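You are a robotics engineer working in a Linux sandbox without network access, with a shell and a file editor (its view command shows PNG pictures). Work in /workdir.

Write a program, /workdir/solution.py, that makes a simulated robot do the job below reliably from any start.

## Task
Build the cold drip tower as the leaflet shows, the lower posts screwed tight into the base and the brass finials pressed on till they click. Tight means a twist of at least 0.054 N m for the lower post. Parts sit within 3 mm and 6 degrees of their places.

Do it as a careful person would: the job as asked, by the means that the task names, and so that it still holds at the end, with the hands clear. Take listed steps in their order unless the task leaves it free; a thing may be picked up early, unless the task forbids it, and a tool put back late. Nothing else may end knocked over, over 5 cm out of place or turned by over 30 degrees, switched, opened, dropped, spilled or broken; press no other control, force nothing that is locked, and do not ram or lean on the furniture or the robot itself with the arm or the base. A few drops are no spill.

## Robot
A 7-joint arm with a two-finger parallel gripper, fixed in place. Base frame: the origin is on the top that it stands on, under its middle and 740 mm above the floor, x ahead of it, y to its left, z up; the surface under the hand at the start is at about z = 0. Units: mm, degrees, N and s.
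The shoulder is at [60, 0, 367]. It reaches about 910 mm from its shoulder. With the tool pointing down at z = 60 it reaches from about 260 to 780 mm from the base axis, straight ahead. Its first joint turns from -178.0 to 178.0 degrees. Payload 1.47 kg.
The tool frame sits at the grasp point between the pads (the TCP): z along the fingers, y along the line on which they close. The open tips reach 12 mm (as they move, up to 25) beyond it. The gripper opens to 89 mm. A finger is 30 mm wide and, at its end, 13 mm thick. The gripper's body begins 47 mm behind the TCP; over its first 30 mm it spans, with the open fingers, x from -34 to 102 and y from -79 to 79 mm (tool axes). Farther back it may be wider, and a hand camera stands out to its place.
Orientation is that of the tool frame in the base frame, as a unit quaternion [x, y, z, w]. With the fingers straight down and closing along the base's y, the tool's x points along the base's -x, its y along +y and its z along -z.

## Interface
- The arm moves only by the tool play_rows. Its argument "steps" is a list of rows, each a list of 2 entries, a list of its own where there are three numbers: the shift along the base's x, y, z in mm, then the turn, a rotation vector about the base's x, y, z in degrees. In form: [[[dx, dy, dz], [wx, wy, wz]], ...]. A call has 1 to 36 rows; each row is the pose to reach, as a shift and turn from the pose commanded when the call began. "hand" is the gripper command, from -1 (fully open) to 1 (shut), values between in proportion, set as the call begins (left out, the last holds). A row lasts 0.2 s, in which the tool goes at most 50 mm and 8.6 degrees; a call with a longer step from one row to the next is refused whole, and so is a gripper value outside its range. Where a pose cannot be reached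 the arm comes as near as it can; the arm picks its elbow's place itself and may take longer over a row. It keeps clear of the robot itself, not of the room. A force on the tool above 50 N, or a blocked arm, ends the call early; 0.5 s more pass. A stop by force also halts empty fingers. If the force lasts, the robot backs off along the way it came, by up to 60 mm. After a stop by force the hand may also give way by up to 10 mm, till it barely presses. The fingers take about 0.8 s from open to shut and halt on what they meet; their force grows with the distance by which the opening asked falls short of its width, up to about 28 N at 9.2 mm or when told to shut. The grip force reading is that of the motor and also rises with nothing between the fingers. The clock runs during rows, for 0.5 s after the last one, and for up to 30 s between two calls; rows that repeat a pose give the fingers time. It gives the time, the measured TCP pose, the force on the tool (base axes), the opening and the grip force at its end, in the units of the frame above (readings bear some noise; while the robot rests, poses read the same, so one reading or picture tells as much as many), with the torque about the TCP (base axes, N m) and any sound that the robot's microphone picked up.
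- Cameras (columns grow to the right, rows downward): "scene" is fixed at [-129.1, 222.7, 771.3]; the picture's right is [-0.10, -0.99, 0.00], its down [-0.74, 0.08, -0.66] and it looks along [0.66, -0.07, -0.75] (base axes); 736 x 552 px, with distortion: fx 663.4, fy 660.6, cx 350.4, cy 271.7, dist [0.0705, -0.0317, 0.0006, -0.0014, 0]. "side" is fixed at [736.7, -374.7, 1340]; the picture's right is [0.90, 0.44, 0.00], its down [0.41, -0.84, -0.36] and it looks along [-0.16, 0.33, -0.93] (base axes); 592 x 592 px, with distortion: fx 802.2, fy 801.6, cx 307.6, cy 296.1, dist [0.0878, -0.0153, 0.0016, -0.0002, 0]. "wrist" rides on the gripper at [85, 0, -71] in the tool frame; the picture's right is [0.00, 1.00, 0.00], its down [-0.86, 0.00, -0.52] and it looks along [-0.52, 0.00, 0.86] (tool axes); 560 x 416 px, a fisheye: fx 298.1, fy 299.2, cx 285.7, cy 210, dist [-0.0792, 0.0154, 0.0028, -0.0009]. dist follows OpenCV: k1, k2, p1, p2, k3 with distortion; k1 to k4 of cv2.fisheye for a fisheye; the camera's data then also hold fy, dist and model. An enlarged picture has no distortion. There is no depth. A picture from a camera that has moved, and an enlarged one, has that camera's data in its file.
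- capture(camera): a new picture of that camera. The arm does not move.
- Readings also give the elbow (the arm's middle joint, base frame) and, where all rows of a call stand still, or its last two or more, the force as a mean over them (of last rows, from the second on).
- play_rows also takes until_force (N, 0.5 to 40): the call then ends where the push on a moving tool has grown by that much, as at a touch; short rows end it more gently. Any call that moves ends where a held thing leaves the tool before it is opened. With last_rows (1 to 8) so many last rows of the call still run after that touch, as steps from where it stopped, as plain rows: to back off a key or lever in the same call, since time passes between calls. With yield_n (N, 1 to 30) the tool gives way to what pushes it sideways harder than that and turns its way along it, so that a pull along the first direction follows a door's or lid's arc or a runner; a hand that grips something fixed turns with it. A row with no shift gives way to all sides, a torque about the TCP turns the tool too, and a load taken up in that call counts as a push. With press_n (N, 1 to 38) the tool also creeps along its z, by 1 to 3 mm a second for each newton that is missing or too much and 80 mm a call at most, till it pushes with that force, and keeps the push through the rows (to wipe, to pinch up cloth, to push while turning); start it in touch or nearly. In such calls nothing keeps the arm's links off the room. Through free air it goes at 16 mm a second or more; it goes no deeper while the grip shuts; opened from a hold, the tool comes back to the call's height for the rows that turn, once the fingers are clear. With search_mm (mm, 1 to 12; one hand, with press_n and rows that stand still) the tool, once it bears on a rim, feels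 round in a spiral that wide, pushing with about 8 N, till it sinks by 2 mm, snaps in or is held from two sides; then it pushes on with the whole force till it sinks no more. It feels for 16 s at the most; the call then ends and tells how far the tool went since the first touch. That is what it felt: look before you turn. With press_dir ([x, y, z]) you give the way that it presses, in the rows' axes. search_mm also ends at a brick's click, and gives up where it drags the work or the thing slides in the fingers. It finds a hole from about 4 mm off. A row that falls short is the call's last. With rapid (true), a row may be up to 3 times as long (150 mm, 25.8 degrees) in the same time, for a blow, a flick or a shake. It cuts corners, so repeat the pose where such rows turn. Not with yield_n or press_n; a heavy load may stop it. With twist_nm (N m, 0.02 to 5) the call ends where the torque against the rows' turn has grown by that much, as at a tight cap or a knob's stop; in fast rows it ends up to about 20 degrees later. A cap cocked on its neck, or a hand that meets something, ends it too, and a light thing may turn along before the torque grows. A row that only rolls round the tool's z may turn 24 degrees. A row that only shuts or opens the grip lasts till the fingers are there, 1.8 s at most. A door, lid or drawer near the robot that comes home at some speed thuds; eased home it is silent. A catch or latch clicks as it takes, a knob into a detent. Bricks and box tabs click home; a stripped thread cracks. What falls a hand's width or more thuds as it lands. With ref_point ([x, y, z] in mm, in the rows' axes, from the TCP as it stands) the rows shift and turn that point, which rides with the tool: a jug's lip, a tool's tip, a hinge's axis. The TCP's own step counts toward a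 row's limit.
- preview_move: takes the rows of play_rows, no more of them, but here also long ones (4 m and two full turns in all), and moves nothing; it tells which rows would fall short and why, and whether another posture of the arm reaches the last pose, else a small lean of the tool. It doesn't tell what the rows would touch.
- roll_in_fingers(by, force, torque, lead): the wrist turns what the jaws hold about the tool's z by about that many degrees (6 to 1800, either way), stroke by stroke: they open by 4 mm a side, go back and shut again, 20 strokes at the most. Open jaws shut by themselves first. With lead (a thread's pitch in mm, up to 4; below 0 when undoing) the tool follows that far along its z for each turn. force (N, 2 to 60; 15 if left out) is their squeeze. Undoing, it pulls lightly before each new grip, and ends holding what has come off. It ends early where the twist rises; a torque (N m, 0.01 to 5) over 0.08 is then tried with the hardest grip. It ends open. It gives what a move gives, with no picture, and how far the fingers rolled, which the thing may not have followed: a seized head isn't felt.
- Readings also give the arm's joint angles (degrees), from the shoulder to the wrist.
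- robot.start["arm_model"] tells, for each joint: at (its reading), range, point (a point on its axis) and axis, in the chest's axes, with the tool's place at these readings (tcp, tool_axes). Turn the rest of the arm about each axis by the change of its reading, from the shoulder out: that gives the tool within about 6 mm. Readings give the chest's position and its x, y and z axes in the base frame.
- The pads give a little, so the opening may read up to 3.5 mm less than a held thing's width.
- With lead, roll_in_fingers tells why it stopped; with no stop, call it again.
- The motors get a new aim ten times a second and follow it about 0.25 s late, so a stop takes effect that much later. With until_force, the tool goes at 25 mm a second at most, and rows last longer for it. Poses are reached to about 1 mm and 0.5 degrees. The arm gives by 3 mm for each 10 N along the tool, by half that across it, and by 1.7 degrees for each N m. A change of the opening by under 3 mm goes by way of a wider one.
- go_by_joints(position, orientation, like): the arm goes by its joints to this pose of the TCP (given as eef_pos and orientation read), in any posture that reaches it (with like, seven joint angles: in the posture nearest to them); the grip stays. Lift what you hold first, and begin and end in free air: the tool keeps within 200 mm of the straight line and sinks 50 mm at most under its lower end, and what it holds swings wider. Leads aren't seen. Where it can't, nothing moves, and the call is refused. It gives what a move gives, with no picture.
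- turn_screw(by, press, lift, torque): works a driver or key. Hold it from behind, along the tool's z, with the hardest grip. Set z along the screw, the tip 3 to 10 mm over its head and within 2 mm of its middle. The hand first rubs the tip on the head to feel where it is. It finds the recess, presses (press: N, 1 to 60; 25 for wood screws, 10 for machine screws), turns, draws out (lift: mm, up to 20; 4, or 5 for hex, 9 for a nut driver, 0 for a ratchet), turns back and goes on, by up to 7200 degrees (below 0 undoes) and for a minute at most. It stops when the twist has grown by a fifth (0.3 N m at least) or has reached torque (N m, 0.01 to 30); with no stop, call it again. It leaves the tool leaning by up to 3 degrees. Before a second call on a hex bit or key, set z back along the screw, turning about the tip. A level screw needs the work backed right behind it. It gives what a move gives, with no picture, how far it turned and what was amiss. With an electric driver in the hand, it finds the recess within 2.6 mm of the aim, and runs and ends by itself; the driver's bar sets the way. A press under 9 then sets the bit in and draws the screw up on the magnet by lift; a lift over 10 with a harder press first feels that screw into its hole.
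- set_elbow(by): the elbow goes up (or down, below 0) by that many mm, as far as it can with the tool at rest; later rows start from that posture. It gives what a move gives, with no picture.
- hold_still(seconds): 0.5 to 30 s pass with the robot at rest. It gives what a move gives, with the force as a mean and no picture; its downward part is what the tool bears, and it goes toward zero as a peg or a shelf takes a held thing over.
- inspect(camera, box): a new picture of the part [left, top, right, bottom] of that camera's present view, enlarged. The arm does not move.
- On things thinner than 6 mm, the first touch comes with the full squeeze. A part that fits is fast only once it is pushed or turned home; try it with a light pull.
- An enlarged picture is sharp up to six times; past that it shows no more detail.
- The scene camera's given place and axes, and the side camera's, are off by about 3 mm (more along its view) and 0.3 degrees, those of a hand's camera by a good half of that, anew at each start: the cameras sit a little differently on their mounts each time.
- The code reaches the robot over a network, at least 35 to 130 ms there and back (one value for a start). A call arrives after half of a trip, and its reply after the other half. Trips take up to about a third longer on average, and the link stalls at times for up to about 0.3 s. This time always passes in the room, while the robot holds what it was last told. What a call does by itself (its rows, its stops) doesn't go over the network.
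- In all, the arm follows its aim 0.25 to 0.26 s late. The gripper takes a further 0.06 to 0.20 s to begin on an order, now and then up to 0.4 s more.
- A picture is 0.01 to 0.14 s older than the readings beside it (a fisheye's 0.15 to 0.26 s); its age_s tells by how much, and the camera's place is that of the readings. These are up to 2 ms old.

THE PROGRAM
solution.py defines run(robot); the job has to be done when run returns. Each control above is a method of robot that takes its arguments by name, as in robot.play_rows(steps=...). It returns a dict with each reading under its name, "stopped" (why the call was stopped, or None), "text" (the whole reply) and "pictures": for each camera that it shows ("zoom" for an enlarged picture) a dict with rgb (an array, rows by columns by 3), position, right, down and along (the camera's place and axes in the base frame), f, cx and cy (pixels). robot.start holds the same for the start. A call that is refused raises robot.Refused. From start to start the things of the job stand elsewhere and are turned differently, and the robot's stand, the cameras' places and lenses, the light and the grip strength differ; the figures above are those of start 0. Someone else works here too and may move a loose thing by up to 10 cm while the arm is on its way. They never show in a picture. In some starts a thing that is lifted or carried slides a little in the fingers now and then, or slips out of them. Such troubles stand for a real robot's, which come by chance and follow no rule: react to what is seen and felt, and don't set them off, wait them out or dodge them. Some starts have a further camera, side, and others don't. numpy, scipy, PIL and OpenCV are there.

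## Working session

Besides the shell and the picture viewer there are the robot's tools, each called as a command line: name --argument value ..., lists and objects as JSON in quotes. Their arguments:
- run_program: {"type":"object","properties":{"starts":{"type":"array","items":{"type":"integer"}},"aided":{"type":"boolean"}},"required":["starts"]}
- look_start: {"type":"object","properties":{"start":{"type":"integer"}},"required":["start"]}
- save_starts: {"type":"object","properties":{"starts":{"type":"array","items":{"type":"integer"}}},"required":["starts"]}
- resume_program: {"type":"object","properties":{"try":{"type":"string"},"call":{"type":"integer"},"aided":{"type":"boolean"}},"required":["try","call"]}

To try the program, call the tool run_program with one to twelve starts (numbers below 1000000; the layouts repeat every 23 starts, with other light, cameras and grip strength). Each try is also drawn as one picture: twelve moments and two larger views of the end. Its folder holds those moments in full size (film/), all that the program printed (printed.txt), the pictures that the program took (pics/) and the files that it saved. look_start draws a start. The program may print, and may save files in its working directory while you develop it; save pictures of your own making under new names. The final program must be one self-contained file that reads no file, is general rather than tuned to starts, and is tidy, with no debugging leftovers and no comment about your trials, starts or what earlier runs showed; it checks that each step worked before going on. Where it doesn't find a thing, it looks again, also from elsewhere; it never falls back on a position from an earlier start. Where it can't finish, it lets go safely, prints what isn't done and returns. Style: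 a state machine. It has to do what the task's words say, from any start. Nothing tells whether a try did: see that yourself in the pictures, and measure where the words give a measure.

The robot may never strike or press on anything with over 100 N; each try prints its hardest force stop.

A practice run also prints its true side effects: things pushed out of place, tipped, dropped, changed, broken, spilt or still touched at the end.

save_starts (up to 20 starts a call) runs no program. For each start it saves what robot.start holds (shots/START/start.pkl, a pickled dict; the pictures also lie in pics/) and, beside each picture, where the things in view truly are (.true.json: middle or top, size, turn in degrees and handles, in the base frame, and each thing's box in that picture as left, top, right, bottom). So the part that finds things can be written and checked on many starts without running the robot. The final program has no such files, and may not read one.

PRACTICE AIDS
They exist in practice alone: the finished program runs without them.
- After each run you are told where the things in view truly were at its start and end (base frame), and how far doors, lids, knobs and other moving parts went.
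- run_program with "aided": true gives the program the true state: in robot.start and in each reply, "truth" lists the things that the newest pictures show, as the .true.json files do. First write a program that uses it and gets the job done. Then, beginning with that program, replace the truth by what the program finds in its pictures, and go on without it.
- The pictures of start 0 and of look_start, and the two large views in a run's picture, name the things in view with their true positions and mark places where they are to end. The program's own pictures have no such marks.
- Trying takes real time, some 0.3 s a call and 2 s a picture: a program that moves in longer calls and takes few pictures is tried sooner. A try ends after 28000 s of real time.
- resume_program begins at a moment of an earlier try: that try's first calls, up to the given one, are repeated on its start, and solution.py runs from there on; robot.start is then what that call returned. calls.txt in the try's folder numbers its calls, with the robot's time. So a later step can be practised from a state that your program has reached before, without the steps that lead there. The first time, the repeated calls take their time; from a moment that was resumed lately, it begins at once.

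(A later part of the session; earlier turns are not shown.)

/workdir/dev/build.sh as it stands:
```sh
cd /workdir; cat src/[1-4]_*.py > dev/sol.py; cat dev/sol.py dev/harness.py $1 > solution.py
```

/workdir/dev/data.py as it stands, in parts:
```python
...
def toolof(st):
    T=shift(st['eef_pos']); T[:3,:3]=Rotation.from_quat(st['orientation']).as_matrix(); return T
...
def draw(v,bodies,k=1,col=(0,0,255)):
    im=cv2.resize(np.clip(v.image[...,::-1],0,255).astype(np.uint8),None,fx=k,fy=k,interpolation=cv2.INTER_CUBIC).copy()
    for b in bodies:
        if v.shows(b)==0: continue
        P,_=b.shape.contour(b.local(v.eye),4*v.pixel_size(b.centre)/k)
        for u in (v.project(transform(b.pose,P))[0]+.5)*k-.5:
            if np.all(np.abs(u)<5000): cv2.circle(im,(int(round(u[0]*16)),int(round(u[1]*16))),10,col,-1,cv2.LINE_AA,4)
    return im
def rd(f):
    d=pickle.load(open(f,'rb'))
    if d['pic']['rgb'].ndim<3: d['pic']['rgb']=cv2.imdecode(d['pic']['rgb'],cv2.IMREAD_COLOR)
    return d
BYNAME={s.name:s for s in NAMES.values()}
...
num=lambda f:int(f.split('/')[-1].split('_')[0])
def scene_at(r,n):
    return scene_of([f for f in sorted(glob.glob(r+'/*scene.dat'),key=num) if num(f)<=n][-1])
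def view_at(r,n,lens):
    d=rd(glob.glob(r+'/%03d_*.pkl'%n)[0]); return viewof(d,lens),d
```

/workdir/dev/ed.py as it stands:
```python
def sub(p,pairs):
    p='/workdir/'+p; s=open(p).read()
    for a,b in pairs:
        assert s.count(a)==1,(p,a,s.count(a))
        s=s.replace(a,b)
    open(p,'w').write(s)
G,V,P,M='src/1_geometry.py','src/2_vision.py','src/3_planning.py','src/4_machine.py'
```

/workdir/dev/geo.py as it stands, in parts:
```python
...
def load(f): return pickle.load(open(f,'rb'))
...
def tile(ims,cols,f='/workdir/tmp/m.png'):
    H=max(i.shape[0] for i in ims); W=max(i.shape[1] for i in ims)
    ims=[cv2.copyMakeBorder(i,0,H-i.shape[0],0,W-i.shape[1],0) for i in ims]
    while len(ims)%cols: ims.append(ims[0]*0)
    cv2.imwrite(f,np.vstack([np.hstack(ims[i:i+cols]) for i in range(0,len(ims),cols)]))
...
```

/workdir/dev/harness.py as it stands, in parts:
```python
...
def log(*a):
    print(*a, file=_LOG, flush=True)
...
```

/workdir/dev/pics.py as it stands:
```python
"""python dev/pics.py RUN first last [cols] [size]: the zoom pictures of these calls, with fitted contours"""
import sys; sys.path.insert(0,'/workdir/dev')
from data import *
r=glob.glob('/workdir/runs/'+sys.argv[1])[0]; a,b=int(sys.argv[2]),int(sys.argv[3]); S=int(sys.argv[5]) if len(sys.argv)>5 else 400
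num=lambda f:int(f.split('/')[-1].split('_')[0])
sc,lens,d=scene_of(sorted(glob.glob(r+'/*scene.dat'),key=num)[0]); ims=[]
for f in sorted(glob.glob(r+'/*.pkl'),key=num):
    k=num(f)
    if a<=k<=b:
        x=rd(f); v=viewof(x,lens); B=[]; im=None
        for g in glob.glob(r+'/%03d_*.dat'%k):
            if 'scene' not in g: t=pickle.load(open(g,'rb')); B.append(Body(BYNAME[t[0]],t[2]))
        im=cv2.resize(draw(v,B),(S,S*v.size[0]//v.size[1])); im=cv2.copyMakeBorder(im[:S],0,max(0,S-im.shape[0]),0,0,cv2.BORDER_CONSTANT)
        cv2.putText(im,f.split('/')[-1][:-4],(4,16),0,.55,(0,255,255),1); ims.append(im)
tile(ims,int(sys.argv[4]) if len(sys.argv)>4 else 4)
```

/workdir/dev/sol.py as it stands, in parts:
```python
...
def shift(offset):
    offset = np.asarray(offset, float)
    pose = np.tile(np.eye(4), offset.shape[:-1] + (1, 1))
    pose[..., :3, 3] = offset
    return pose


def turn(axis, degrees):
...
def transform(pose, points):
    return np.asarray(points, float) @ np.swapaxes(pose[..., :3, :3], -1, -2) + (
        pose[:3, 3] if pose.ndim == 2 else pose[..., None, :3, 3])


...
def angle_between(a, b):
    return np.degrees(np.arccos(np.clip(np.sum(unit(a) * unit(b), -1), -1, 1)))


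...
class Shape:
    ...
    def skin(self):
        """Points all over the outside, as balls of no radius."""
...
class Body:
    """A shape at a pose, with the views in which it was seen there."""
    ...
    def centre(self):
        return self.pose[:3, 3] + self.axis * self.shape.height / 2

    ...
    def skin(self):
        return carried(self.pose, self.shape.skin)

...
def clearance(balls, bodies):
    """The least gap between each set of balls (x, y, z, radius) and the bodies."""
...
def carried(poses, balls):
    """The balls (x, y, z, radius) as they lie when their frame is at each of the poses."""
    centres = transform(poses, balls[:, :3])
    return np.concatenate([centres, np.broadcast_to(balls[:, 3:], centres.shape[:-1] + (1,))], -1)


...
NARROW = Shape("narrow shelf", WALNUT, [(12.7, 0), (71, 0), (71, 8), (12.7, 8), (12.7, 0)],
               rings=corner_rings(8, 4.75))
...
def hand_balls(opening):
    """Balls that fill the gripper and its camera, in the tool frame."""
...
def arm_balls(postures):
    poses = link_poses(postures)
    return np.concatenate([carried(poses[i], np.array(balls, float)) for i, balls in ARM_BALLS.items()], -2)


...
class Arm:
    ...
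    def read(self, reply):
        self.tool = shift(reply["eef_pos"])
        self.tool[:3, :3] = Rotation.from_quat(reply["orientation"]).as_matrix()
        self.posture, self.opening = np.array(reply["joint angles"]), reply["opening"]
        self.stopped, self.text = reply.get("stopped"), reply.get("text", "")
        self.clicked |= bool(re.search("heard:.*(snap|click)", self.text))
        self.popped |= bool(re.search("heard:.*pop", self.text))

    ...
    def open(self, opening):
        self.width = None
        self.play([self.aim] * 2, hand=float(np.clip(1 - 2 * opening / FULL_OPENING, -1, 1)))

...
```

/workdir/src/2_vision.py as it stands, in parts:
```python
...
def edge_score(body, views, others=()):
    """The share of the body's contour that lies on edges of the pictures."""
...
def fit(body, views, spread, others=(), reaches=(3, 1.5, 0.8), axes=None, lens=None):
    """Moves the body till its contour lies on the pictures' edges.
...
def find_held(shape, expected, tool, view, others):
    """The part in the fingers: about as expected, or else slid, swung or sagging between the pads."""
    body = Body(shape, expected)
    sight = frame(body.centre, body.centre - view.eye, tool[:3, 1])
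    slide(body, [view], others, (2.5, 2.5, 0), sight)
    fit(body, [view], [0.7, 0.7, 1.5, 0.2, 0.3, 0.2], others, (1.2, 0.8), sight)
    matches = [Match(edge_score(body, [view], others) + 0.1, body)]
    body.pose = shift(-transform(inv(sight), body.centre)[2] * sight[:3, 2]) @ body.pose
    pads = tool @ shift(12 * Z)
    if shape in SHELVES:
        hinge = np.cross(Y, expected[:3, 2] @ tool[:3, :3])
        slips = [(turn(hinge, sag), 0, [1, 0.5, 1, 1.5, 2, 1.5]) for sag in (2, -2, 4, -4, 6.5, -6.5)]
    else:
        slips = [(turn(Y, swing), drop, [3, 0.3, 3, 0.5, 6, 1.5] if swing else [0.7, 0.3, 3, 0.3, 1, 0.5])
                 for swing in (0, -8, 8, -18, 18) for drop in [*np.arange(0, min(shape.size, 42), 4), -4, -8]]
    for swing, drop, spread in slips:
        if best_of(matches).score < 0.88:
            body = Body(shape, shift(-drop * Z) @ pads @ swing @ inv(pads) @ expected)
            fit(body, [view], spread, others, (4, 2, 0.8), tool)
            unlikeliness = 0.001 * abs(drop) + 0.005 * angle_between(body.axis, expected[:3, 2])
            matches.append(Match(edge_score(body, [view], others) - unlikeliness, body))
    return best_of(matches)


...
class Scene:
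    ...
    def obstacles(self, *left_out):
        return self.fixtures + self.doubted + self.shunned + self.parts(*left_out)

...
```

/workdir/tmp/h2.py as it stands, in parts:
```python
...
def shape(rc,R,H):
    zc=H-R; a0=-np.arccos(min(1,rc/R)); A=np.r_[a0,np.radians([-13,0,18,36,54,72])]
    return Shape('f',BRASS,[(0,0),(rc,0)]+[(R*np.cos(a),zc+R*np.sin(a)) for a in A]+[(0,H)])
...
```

View /workdir/tmp/m.png

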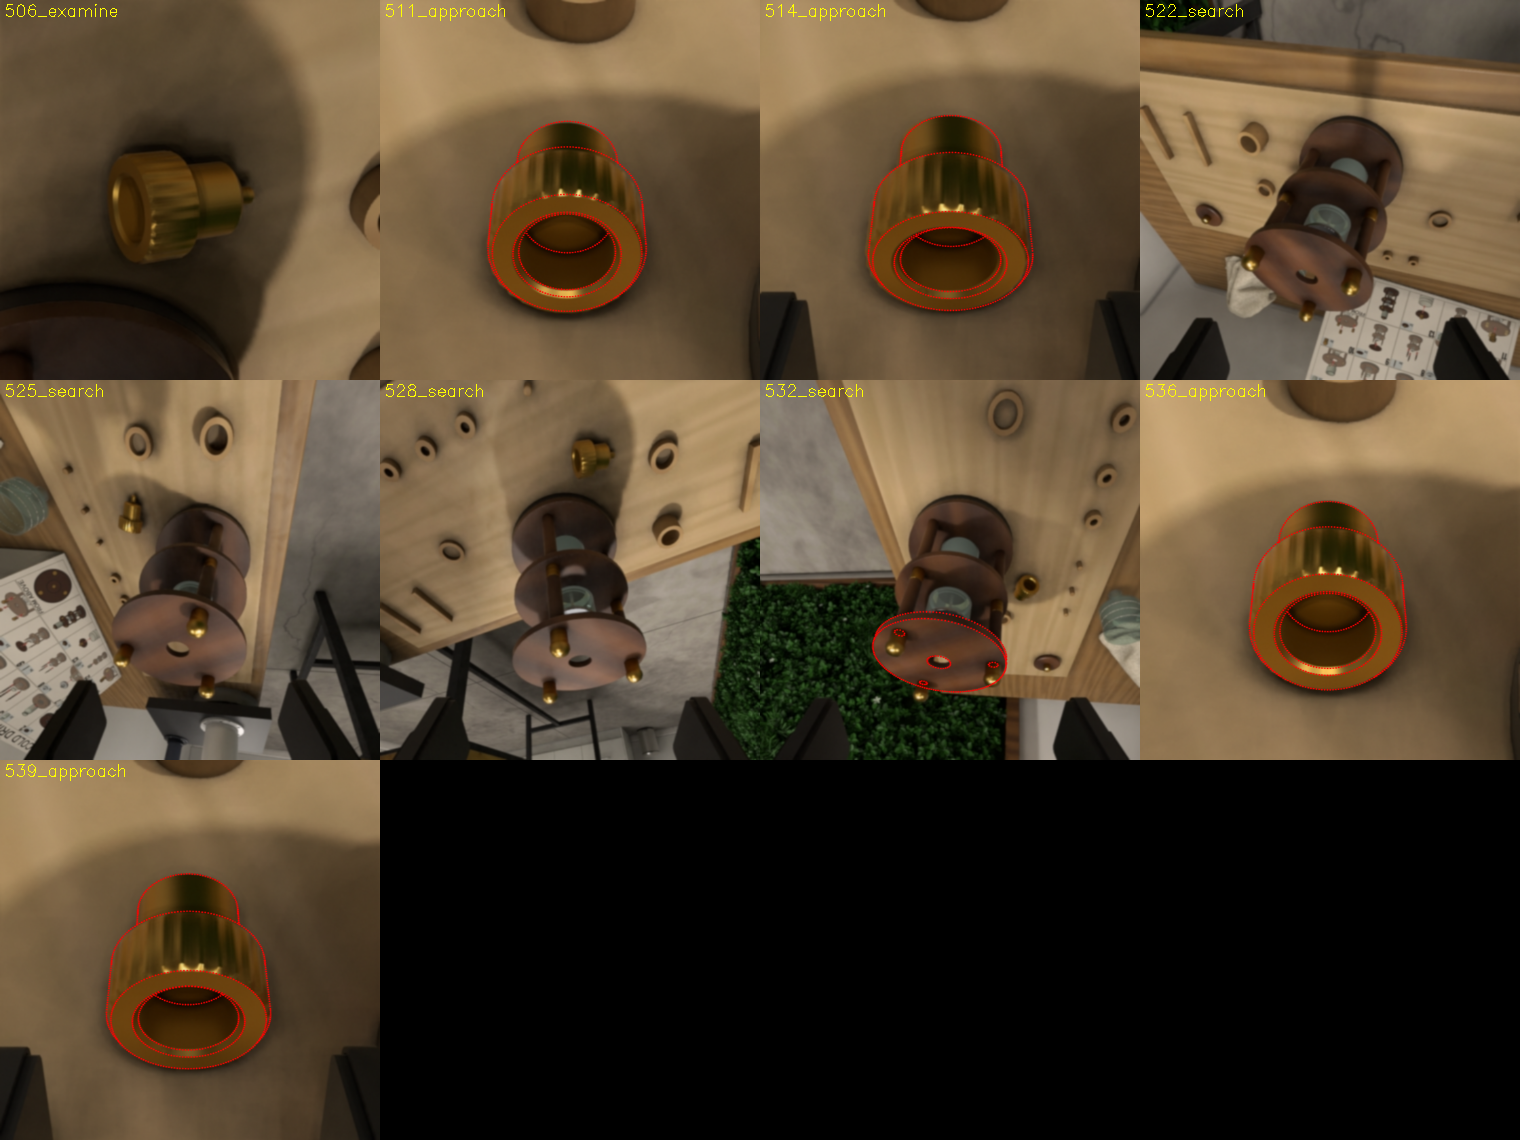

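```bash
cd /workdir && export OMP_NUM_THREADS=1; grep -E "^ +(476|479|480|481) " runs/039_start69/log.txt | cut -c1-400; cat > tmp/h.py <<'E'
import sys; sys.path.insert(0,'/workdir/dev')
from data import *
r='/workdir/runs/039_start69'
sc,lens,d=scene_at(r,478); v,x=view_at(r,478,lens); T=toolof(x['state']); T[:3,3]=[577.5,132.9,44.4]
print(T.round(2))
B=hand_balls(46.9); W=carried(T,B)
for o in sc.obstacles():
    g=clearance(W[:,None],[o])
    if g.min()<12: i=g.argmin(); print(getattr(o.shape,'name','block'),o.centre.round(),g.min().round(1),B[i],W[i].round())
q=np.array([68, 70, -27, 120, 65, -37, 18.]); A=arm_balls(q)
for o in sc.obstacles():
    g=clearance(A[:,None],[o])
    if g.min()<30: i=g.argmin(); print('arm',getattr(o.shape,'name','block'),o.centre.round(),g.min().round(1),i,A[i].round())
for o in [sc.base]+list(sc.placed.values()):
    P=transform(inv(T),o.skin[:,:3]); k=np.abs(P[:,1]).argmin()
    m=(np.abs(P[:,1])<90)&(P[:,0]>-60)&(P[:,0]<130)
    if m.any(): print(o.shape.name,P[m][np.argsort(np.abs(P[m][:,1]))[:4]].round().tolist())
E
python tmp/h.py; ls runs/039_start69/film
```

```text
   476 1208 play_rows {'steps': 6} [558.3, 140.5, 56.9] o 46.9 F [0.0, -0.6, 0.2] q [70, 67, -27, 124, 67, -38, 18] 
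   479 1212 play_rows {'steps': 7, 'until_force': 5} [577.5, 132.9, 44.4] o 46.9 F [-0.6, 1.2, -0.9] q [68, 70, -27, 120, 65, -37, 18] stopped in row 7: the force on the tool changed by as much as was asked; the commanded pose now lies on the row's line, as far along as the tool got
   480 1214 play_rows {'steps': 5} [554.7, 142.5, 59.6] o 46.9 F [0.0, -0.4, -0.1] q [71, 66, -27, 124, 68, -37, 17] 
   481 1216 play_rows {'steps': 6} [498.5, 165.1, 95.8] o 46.9 F [-0.1, 0.4, 0.0] q [79, 58, -25, 131, 80, -39, 10] 
[[  0.48  -0.37   0.79 577.5 ]
 [ -0.18  -0.93  -0.33 132.9 ]
 [  0.86   0.02  -0.51  44.4 ]
 [  0.     0.     0.     1.  ]]
base [539.  21.  21.] 6.4 [-15.    36.45  23.02   0.  ] [575.  94.  20.   0.]
block [541.  82.   5.] 7.7 [-15.   -36.45  23.02   0.  ] [602. 162.  19.   0.]
valve [616. 116.  25.] 6.5 [ 0.   23.45 23.02  0.  ] [587. 104.  33.   0.]
lower post [539.  79.  81.] 8.7 [  0.    47.45 -38.98   9.  ] [529. 102.  65.   9.]
base [[-25.0, 42.0, 24.0], [-17.0, 42.0, 19.0], [-8.0, 43.0, 13.0], [-31.0, 43.0, 14.0]]
lower post [[-21.0, 57.0, -7.0], [-12.0, 57.0, -13.0], [-2.0, 57.0, -19.0], [7.0, 57.0, -24.0]]
wide shelf [[66.0, 50.0, -35.0], [72.0, 50.0, -39.0], [71.0, 50.0, -25.0], [78.0, 50.0, -29.0]]
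upper post [[62.0, 59.0, -55.0], [70.0, 59.0, -60.0], [78.0, 60.0, -65.0], [87.0, 60.0, -70.0]]
narrow shelf [[127.0, 57.0, -104.0], [122.0, 63.0, -112.0], [129.0, 63.0, -116.0], [117.0, 69.0, -119.0]]
00_0s.png
01_25s.png
02_77s.png
03_123s.png
04_220s.png
05_336s.png
06_476s.png
07_597s.png
08_737s.png
09_1023s.png
10_1273s.png
11_1523s.png
```

```bash
cd /workdir && python3 - <<'E'
import cv2,numpy as np
ims=[cv2.imread('runs/039_start69/film/%s.png'%n) for n in ('09_1023s','10_1273s','11_1523s','08_737s')]
print(ims[0].shape)
cv2.imwrite('tmp/m.png',np.vstack([np.hstack(ims[:2]),np.hstack(ims[2:])]))
E
```

```text
(400, 640, 3)
```

View /workdir/tmp/m.png

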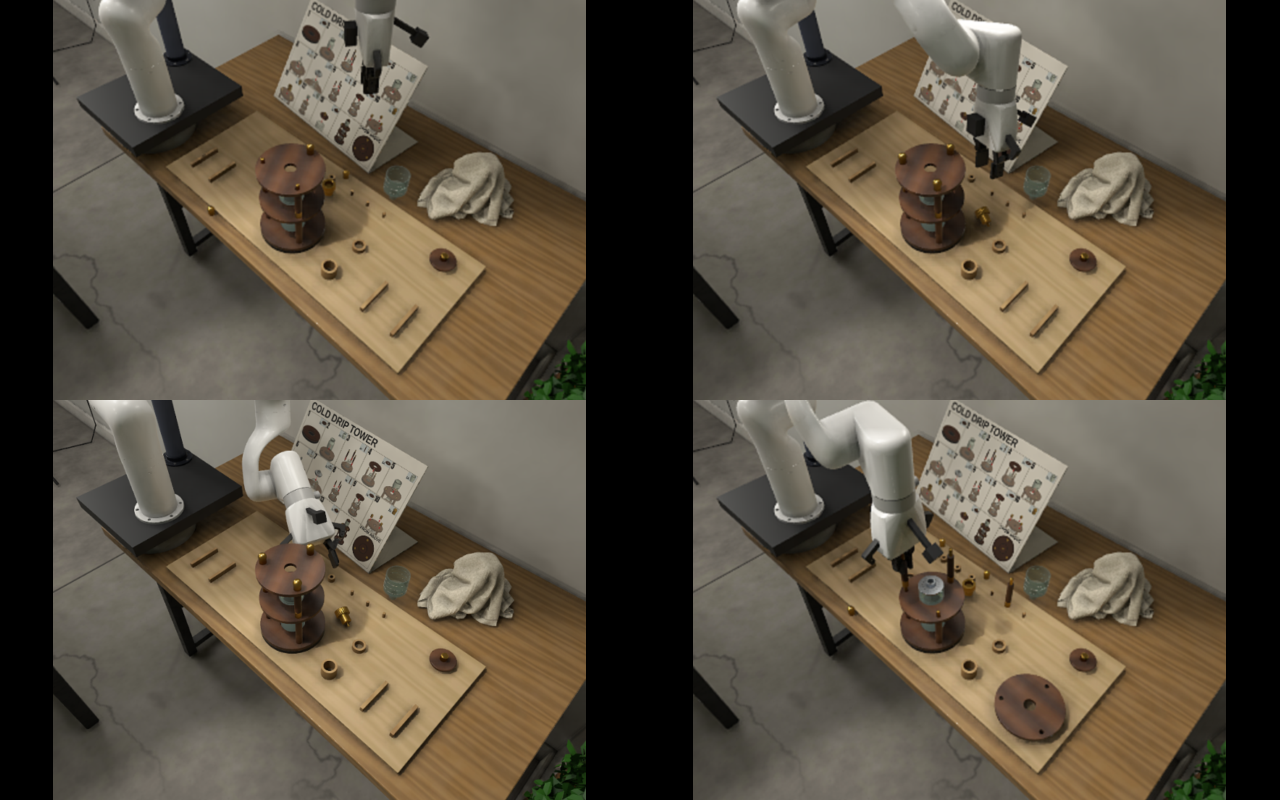

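```bash
cd /workdir && export OMP_NUM_THREADS=1; cat > tmp/f.py <<'E'
import sys; sys.path.insert(0,'/workdir/dev')
from data import *
r='/workdir/runs/039_start76'
for f in sorted(glob.glob(r+'/*.pkl'),key=num):
    if 225<num(f)<430:
        d=rd(f); T=[(t['name'][:3],np.round(t['centre'],1).tolist(),t['tilt'],t['yaw']) for t in d['truth'] or [] if ('upper' in t['name'] and t['centre'][2]>150) or 'narrow' in t['name']]
        if 'approach' not in f and 'search' not in f: print(f.split('/')[-1],T)
E
python tmp/f.py; grep -E "@ (is_seated|find_held) (upper|narrow)|@ plan (upper|narrow)" runs/039_start76/log.txt;  python dev/pics.py 039_start76 315 360 4 380; sed -n '/^approach 11/,$p' runs/039_start76/log.txt | grep -A12 "^seat 11" | tail -14 | cut -c1-150
```

```text
228_carry.pkl [('nar', [595.0, -579.0, 30.0], 0, -45.0)]
235_verify.pkl [('nar', [595.0, -579.0, 30.0], 0, -45.0)]
250_carry.pkl [('upp', [439.0, -326.0, 214.0], 0, -45.0), ('nar', [595.0, -579.0, 30.0], 0, -45.0)]
257_verify.pkl [('upp', [438.0, -326.0, 178.0], 0, -45.0), ('nar', [595.0, -579.0, 30.0], 0, -45.0)]
273_carry.pkl [('upp', [438.0, -326.0, 178.0], 0, -45.0), ('upp', [340.0, -352.0, 216.0], 0, -60.0), ('nar', [595.0, -579.0, 30.0], 0, -45.0)]
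280_verify.pkl [('upp', [438.0, -326.0, 178.0], 0, -45.0), ('upp', [341.0, -352.0, 178.0], 0, -60.0), ('nar', [595.0, -579.0, 30.0], 0, -45.0)]
295_carry.pkl [('upp', [438.0, -326.0, 178.0], 0, -45.0), ('upp', [341.0, -352.0, 178.0], 0, -60.0), ('upp', [410.0, -423.0, 215.0], 0, -75.0), ('nar', [595.0, -579.0, 30.0], 0, -45.0)]
302_verify.pkl [('upp', [438.0, -326.0, 178.0], 0, -45.0), ('upp', [341.0, -352.0, 178.0], 0, -60.0), ('upp', [412.0, -423.0, 178.0], 0, -75.0), ('nar', [595.0, -579.0, 30.0], 0, -45.0)]
317_carry.pkl [('upp', [438.0, -326.0, 178.0], 0, -45.0), ('upp', [341.0, -352.0, 178.0], 0, -60.0), ('upp', [412.0, -423.0, 178.0], 0, -75.0), ('nar', [396.0, -367.0, 249.0], 4, 74.0)]
321_seat.pkl [('upp', [438.0, -326.0, 178.0], 0, -45.0), ('upp', [340.0, -352.0, 178.0], 0, -60.0), ('upp', [412.0, -423.0, 178.0], 1, -75.0), ('nar', [396.0, -367.0, 232.0], 0, 73.0)]
339_seat.pkl [('upp', [437.0, -328.0, 178.0], 2, -45.0), ('upp', [341.0, -352.0, 178.0], 0, -60.0), ('upp', [412.0, -423.0, 178.0], 0, -75.0), ('nar', [396.0, -367.0, 228.0], 10, 73.0)]
357_seat.pkl [('upp', [437.0, -327.0, 179.0], 1, -35.0), ('upp', [341.0, -352.0, 178.0], 0, -60.0), ('upp', [412.0, -423.0, 178.0], 1, -75.0), ('nar', [394.0, -367.0, 229.0], 9, 73.0)]
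375_seat.pkl [('upp', [437.0, -327.0, 178.0], 0, -35.0), ('upp', [341.0, -352.0, 178.0], 0, -60.0), ('upp', [411.0, -423.0, 178.0], 0, -75.0), ('nar', [395.0, -365.0, 228.0], 10, 73.0)]
387_recover.pkl [('upp', [437.0, -327.0, 178.0], 1, -35.0), ('upp', [341.0, -352.0, 178.0], 0, -60.0), ('upp', [412.0, -424.0, 178.0], 0, -75.0), ('nar', [394.0, -367.0, 228.0], 9, 72.0)]
392_carry.pkl [('upp', [437.0, -326.0, 178.0], 0, -36.0), ('upp', [341.0, -352.0, 178.0], 0, -60.0), ('upp', [412.0, -423.0, 178.0], 0, -75.0), ('nar', [282.0, -49.0, 106.0], 58, 154.0)]
424_carry.pkl [('upp', [437.0, -326.0, 178.0], 0, -36.0), ('upp', [341.0, -352.0, 178.0], 0, -60.0), ('upp', [412.0, -423.0, 178.0], 0, -75.0), ('nar', [395.0, -365.0, 253.0], 0, -45.0)]
   @ plan upper post [ 543. -270.   62.] T0 lean 0 hold [ 0.  0. 77.] cost 0.2 cpu 6.6
   @ find_held upper post 0.97 [ 0.3 -0.1  0.1 -0.2  0.2  0. ] 0.0s
   @ is_seated upper post True 0.86 [-0.7 -0.  -0.5 -0.   0.  -0. ] [ 436.9 -325.5  176.4]
   @ plan upper post [ 578. -305.   62.] T0 lean 0 hold [ 0.  0. 77.] cost 0.4 cpu 5.2
   @ find_held upper post 0.94 [ 0.1  0.2 -0.1 -0.1  0.2  0. ] 0.0s
   @ is_seated upper post True 0.87 [ 0.   0.1 -0.3 -0.   0.  -0. ] [ 339.8 -351.2  176.6]
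   @ plan upper post [ 613. -341.   62.] T0 lean 0 hold [ 0.  0. 77.] cost 0.5 cpu 0.8
   @ find_held upper post 1.01 [-0.2 -0.7 -0.2  0.1 -0.   0. ] 0.1s
   @ is_seated upper post True 0.88 [-0.1 -0.3 -0.4  0.   0.2  0. ] [ 410.9 -422.7  176.6]
   @ plan narrow shelf [ 594. -579.   29.] T1 lean -45 hold [ 16. -41.  21.] cost 5.7 cpu 2.3
   @ find_held narrow shelf 0.75 [ 2.9 -0.1  3.1 -3.6  1.6  1.7] 0.2s
   @ find_held narrow shelf 0.85 [-0.2  0.4  0.1 -0.  -0.5 -0. ] 0.2s
   @ find_held narrow shelf 0.56 [ 0.5 -1.3  0.7  1.3  3.6 -1.4] 0.2s
   @ find_held narrow shelf 0.42 [ 1.3 -2.6 -0.3 -0.3  0.2  0.4] 0.3s
   @ find_held narrow shelf 0.41 [ 1.  -2.4 -0.4 -0.1  0.3  0.1] 0.3s
   @ find_held narrow shelf 0.40 [ 1.1 -1.7  0.1 -0.1 -0.1  0.1] 0.3s
   @ find_held narrow shelf 0.41 [ 0.9  2.4  1.8 -0.1  0.8  0.1] 0.1s
   @ plan narrow shelf [278. -88.  15.] T0 lean -45 hold [16. 41. 21.] cost 4.8 cpu 6.0
   @ find_held narrow shelf 0.86 [ 0.5  1.8 -0.4 -0.1  0.3  0.1] 0.3s
   @ is_seated narrow shelf True 0.85 [ 0.6 -0.5 -0.1  0.1 -0.1  0. ] [ 396.6 -366.9  210.8]
--
seat 11 narrow shelf real 2077
   425 1080 play_rows {'steps': 4} [413.4, -405.3, 258.9] o 58.8 F [-0.4, 0.4, -0.5] q [-56, 21, -11, 109, 54, 68, 55] 
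   426 1084 play_rows {'steps': 12, 'until_force': 4} [414.7, -406.1, 235.2] o 58.8 F [-1.2, 0.5, 0.1] q [-56, 24, -11, 109, 55, 67, 53] stopped in ro
release 11 narrow shelf real 2089
   427 1085 play_rows {'steps': 2, 'hand': -0.5253093363329582} [414.6, -406.1, 235.0] o 67.6 F [-0.1, -0.3, -0.4] q [-56, 24, -10, 109, 56, 67, 52] 
   428 1086 play_rows {'steps': 5} [413.6, -406.0, 265.0] o 67.6 F [0.1, -0.3, 0.3] q [-56, 21, -11, 108, 54, 69, 55] 
   429 1088 play_rows {'steps': 6} [370.9, -430.0, 315.2] o 67.6 F [-0.6, 0.2, -0.1] q [-59, 18, -14, 104, 50, 78, 57] 
verify 11 narrow shelf real 2095
   431 1090 inspect {'box': [219, 0, 485, 265]} [371.2, -430.0, 315.0] o 67.6 F [-0.5, 0.1, 0.4] q [-59, 18, -14, 104, 50, 78, 57] 
   @ is_seated narrow shelf True 0.85 [ 0.6 -0.5 -0.1  0.1 -0.1  0. ] [ 396.6 -366.9  210.8]
choose 11 narrow shelf real 2098
   @ plan finial [ 203. -303.   24.] T0 lean 0 hold [ 0. -0. 30.] cost 1.7 cpu 11.4
approach 12 finial real 2119
```

View /workdir/tmp/m.png

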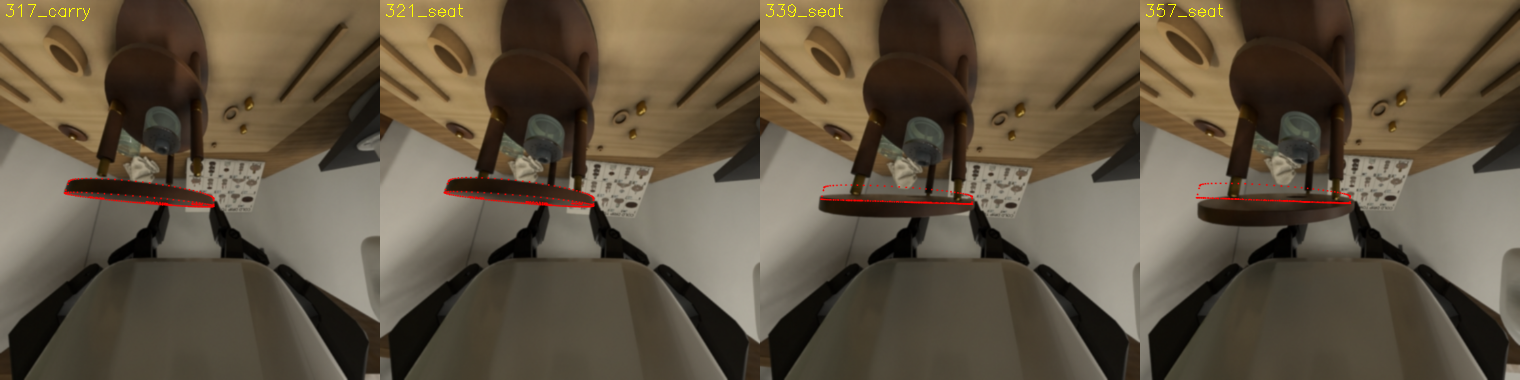

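```bash
cd /workdir && python3 - <<'E'
import glob,re,collections
C=collections.defaultdict(list)
for r in sorted(glob.glob('runs/03[16789]_start*')):
    st=None;n=0
    for l in open(r+'/log.txt').read().split('\n')+['end']:
        if l and not l.startswith(' '):
            if st: C[st].append(n)
            m=re.match(r'seat \d+ (.*) real',l); st=m and m.group(1); n=0
        elif st and 'until_force' in l: n+=1
for k,v in C.items(): print(k,len(v),sorted(x for x in v if x>1))
E
python3 - <<'E'
import sys; sys.path.insert(0,'/workdir/dev')
from ed import *
sub(V,[("for sag in (2, -2, 4, -4, 6.5, -6.5)]","\n                 for sag in np.outer([2, 4, 6.5, 9.5, 13], [1, -1]).ravel()]"),("1.5, 2, 1.5]) \n","1.5, 2, 1.5])\n")])
E
cd /workdir; sh dev/build.sh; export OMP_NUM_THREADS=1; cat > tmp/i.py <<'E'
import sys; sys.path.insert(0,'/workdir/dev')
from data import *
for run in sorted(glob.glob('/workdir/runs/03[689]_start*')):
  for f in sorted(glob.glob(run+'/*_held.dat'),key=num):
    name,before,after,n=pickle.load(open(f,'rb'))
    if 'shelf' not in name: continue
    sc,lens,d=scene_at(run,n); v,x=view_at(run,n,lens); T=toolof(x['state'])
    t=[t for t in x['truth'] if name.split()[0] in t['name']]
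    if not t: continue
    t=t[0]; m=find_held(BYNAME[name],before,T,v,[sc.base,*sc.placed.values()]); b=m.body
    yaw=lambda P:np.degrees(np.arctan2(P[1,0],P[0,0]))
    e=lambda P:((yaw(P)-t['yaw']+30)%60-30)
    dT=angle_between(b.axis,Z)-t['tilt']
    if abs(e(b.pose))>1.1 or abs(dT)>1.2 or t['tilt']>1: print(run[-11:],n,name[:4],'%.2f'%m.score,'tilt',t['tilt'],'est %.1f'%angle_between(b.axis,Z),'yaw err before %.1f after %.1f'%(e(before),e(b.pose)),(b.centre-t['centre']).round(1))
E
python tmp/i.py
```

```text
carafe 38 [2, 2, 2, 2, 3, 4, 5]
lower post 114 [2, 2, 2, 2, 2, 2, 2, 2, 2, 2, 2, 2, 2, 2, 2, 2, 2, 2, 3, 3, 5, 11]
wide shelf 38 [2, 2, 2, 3, 4, 5, 8]
grounds glass 38 [2, 2, 2, 2, 2, 3, 3, 3, 7, 9, 12]
filter 37 []
spreader 37 []
upper post 111 [2, 2, 2, 2, 2, 2, 2, 2, 2, 2, 2, 2, 2, 2, 2, 2, 2, 2, 2, 2, 2, 3, 3, 3, 4, 4, 5]
narrow shelf 39 [2, 3, 4, 9, 10, 26, 30, 30]
finial 112 [10, 30, 30]
valve 32 []
water glass 31 [2, 2]
lid 31 []
036_start44 297 narr 0.78 tilt 3 est 2.6 yaw err before 0.1 after 0.2 [ 1.6  0.2 -1.4]
036_start45 314 narr 0.75 tilt 4 est 4.0 yaw err before 0.0 after 0.3 [ 0.7  0.2 -1.6]
036_start45 318 narr 0.79 tilt 4 est 4.0 yaw err before -0.0 after -0.3 [ 0.4 -0.  -1.1]
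036_start45 336 narr 0.50 tilt 2 est 3.7 yaw err before 0.3 after 0.2 [ 0.7  0.6 10.2]
036_start46 300 narr 0.82 tilt 2 est 1.7 yaw err before 1.0 after 0.4 [-0.6  0.3 -1.2]
036_start51 313 narr 0.79 tilt 3 est 2.9 yaw err before 0.8 after -0.2 [-0.2 -0.3 -0.4]
036_start53 342 narr 0.91 tilt 3 est 3.5 yaw err before 0.2 after 0.5 [-0.4  0.1 -1.2]
036_start54 330 narr 0.78 tilt 4 est 3.9 yaw err before -0.1 after -0.1 [ 0.8  0.  -2.1]
036_start54 334 narr 0.61 tilt 5 est 0.3 yaw err before -0.2 after -0.2 [ 1.2 -0.8  4.5]
036_start54 352 narr 0.77 tilt 4 est 3.6 yaw err before -0.9 after -1.7 [ 0.9  0.3 -1. ]
036_start54 370 narr 0.77 tilt 4 est 3.9 yaw err before -0.1 after -0.2 [ 1.4 -0.2 -1.3]
036_start54 388 narr 0.80 tilt 5 est 5.1 yaw err before -0.6 after -0.8 [-0.2 -2.6 -1.3]
036_start54 400 narr 0.57 tilt 6 est 6.5 yaw err before -1.2 after -1.4 [ 1.6 -2.3 -1. ]
036_start54 405 narr 0.70 tilt 50 est 50.1 yaw err before -5.2 after -1.9 [ 0.9 -0.2 -1.2]
036_start54 459 narr 0.78 tilt 3 est 3.6 yaw err before -0.2 after 0.3 [-1.5  0.5 -1.5]
036_start55 308 narr 0.77 tilt 4 est 3.9 yaw err before 0.2 after 1.8 [ 0.4  0.3 -0.8]
036_start55 312 narr 0.75 tilt 3 est 3.1 yaw err before 0.2 after -0.4 [-0.2  0.4 -0.5]
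036_start57 344 narr 0.89 tilt 3 est 3.1 yaw err before 0.1 after -0.6 [ 0.4  0.6 -0.7]
036_start58 294 narr 0.88 tilt 4 est 3.9 yaw err before 1.0 after -0.3 [-0.6  0.6 -0.6]
036_start59 179 wide 0.92 tilt 0 est 0.2 yaw err before 2.0 after 1.6 [-0.3 -0.2  0.4]
036_start60 326 narr 0.92 tilt 4 est 3.8 yaw err before 0.2 after -0.2 [ 0.1 -0.2 -1.4]
038_start61 379 narr 0.80 tilt 4 est 3.4 yaw err before -0.2 after 0.4 [-0.1  0.1 -1.1]
038_start62 335 narr 0.73 tilt 3 est 3.1 yaw err before -0.0 after -0.3 [ 0.9 -0.4  0.1]
038_start63 347 narr 0.85 tilt 4 est 4.3 yaw err before -0.1 after 0.1 [-0.7  0.7 -1.3]
038_start63 351 narr 0.48 tilt 8 est 3.6 yaw err before -1.3 after -1.5 [-1.2  0.4  1.2]
038_start63 369 narr 0.47 tilt 9 est 0.5 yaw err before -2.2 after -2.2 [-2.   1.2  1.3]
038_start63 387 narr 0.54 tilt 9 est 0.8 yaw err before -1.7 after -1.7 [-0.9  1.1  2.2]
038_start63 405 narr 0.49 tilt 9 est 0.4 yaw err before -1.7 after -1.6 [-1.3  1.   0.9]
038_start65 322 narr 0.97 tilt 2 est 0.4 yaw err before 0.9 after 0.6 [-1.5  1.6  0.7]
038_start66 352 narr 0.80 tilt 3 est 2.4 yaw err before -0.0 after 0.1 [-0.4  0.1 -0.9]
038_start67 350 narr 0.78 tilt 3 est 3.0 yaw err before 1.1 after 0.7 [ 0.2  0.3 -0.6]
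038_start77 380 narr 0.90 tilt 3 est 2.7 yaw err before -0.0 after 0.2 [ 0.4  0.7 -1.5]
038_start82 346 narr 0.98 tilt 0 est 0.2 yaw err before -1.9 after -1.4 [-0.7  0.2 -1. ]
039_start69 299 narr 0.84 tilt 1 est 1.1 yaw err before 2.0 after 2.0 [-0.4  1.6 -0.6]
039_start69 303 narr 0.82 tilt 0 est 0.3 yaw err before 2.2 after 2.1 [-0.6  0.8 -0.2]
039_start71 325 narr 0.75 tilt 3 est 2.4 yaw err before -1.2 after -1.0 [-0.3 -0.5 -0.3]
039_start72 312 narr 0.73 tilt 3 est 3.3 yaw err before 0.1 after -0.5 [-0.2  0.7 -1. ]
039_start73 348 narr 0.81 tilt 2 est 1.6 yaw err before -0.1 after -0.3 [ 0.9  0.3 -0.1]
039_start74 360 narr 0.80 tilt 3 est 3.1 yaw err before 1.1 after -0.1 [ 0.2  0.8 -1. ]
039_start75 383 narr 0.76 tilt 2 est 2.4 yaw err before -1.0 after -0.4 [-0.1  1.  -0.1]
039_start76 317 narr 0.75 tilt 4 est 4.3 yaw err before 1.0 after 2.3 [-0.1  0.3 -1. ]
039_start76 321 narr 0.85 tilt 0 est 0.3 yaw err before 1.9 after 2.0 [-0.1  0.7 -1.1]
039_start76 339 narr 0.56 tilt 10 est 4.2 yaw err before 2.3 after 2.2 [ 1.9  0.1 -2.6]
039_start76 357 narr 0.42 tilt 9 est 0.4 yaw err before 2.2 after 2.1 [ 4.2 -1.2 -3.4]
039_start76 375 narr 0.41 tilt 10 est 0.4 yaw err before 1.8 after 1.7 [ 3.5 -1.4 -2.9]
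039_start76 387 narr 0.40 tilt 9 est 0.2 yaw err before 2.7 after 2.7 [ 4.  -0.3 -3.1]
039_start76 392 narr 0.41 tilt 58 est 50.8 yaw err before -4.5 after -4.0 [-2.5 -0.1 -4.6]
```

```bash
cd /workdir; export OMP_NUM_THREADS=1; cat > tmp/j.py <<'E'
import sys; sys.path.insert(0,'/workdir/dev')
from data import *
ims=[]
for run,n in (('039_start76',339),('038_start63',351),('036_start54',334),('036_start45',336)):
    run='/workdir/runs/'+run
    name,before,after,n=pickle.load(open(run+'/%d_held.dat'%n,'rb'))
    sc,lens,d=scene_at(run,n); v,x=view_at(run,n,lens); T=toolof(x['state']); others=[sc.base,*sc.placed.values()]
    t=[t for t in x['truth'] if 'narrow' in t['name']][0]
    pads=T@shift(12*Z); hinge=np.cross(Y,before[:3,2]@T[:3,:3]); R=[]
    for sag in np.arange(-14,15,2.):
      for roll in (-8,-4,0,4,8):
        b=Body(NARROW,pads@turn(hinge,sag)@turn(Y,roll)@inv(pads)@before); fit(b,[v],[1,.5,1,1.5,2,1.5],others,(4,2,.8),T)
        R.append((edge_score(b,[v],others),sag,roll,b))
    R.sort(key=lambda r:-r[0])
    print(t['tilt'],t['centre'],[(round(s,2),a,r,round(angle_between(b.axis,Z),1),(b.centre-t['centre']).round(1).tolist()) for s,a,r,b in R[:4]])
    ims.append(draw(v,[R[0][3]]))
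tile(ims,2)
E
python tmp/j.py
```

```text
10 [396.0, -367.0, 228.0] [(np.float64(0.88), np.float64(-2.0), 8, np.float64(9.6), [0.9, -0.0, -1.5]), (np.float64(0.88), np.float64(2.0), 8, np.float64(9.6), [0.1, 0.1, -1.6]), (np.float64(0.87), np.float64(0.0), 8, np.float64(9.6), [0.5, 0.1, -1.6]), (np.float64(0.58), np.float64(-4.0), 0, np.float64(4.2), [1.9, 0.1, -2.6])]
8 [398.0, -368.0, 228.0] [(np.float64(0.88), np.float64(-2.0), 8, np.float64(7.7), [-0.8, 0.9, -0.5]), (np.float64(0.87), np.float64(0.0), 8, np.float64(7.6), [-0.9, 0.9, -0.4]), (np.float64(0.6), np.float64(2.0), 8, np.float64(5.9), [3.6, -1.1, 4.1]), (np.float64(0.5), np.float64(4.0), 8, np.float64(5.9), [2.3, -0.7, 5.4])]
5 [395.0, -367.0, 227.0] [(np.float64(0.77), np.float64(-4.0), -4, np.float64(4.8), [0.2, 0.1, -1.3]), (np.float64(0.76), np.float64(-6.0), -4, np.float64(4.8), [0.1, -0.1, -1.3]), (np.float64(0.72), np.float64(-8.0), 8, np.float64(11.7), [-0.7, -2.2, -1.6]), (np.float64(0.69), np.float64(-10.0), 8, np.float64(11.7), [1.1, -3.1, -1.7])]
2 [397.0, -367.0, 214.0] [(np.float64(0.52), np.float64(4.0), 0, np.float64(3.7), [0.7, 0.6, 10.2]), (np.float64(0.5), np.float64(0.0), 0, np.float64(2.1), [-0.6, -0.2, 10.5]), (np.float64(0.5), np.float64(2.0), 0, np.float64(4.1), [0.5, -0.1, 8.7]), (np.float64(0.5), np.float64(4.0), -4, np.float64(6.4), [0.2, 0.2, 13.1])]
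```

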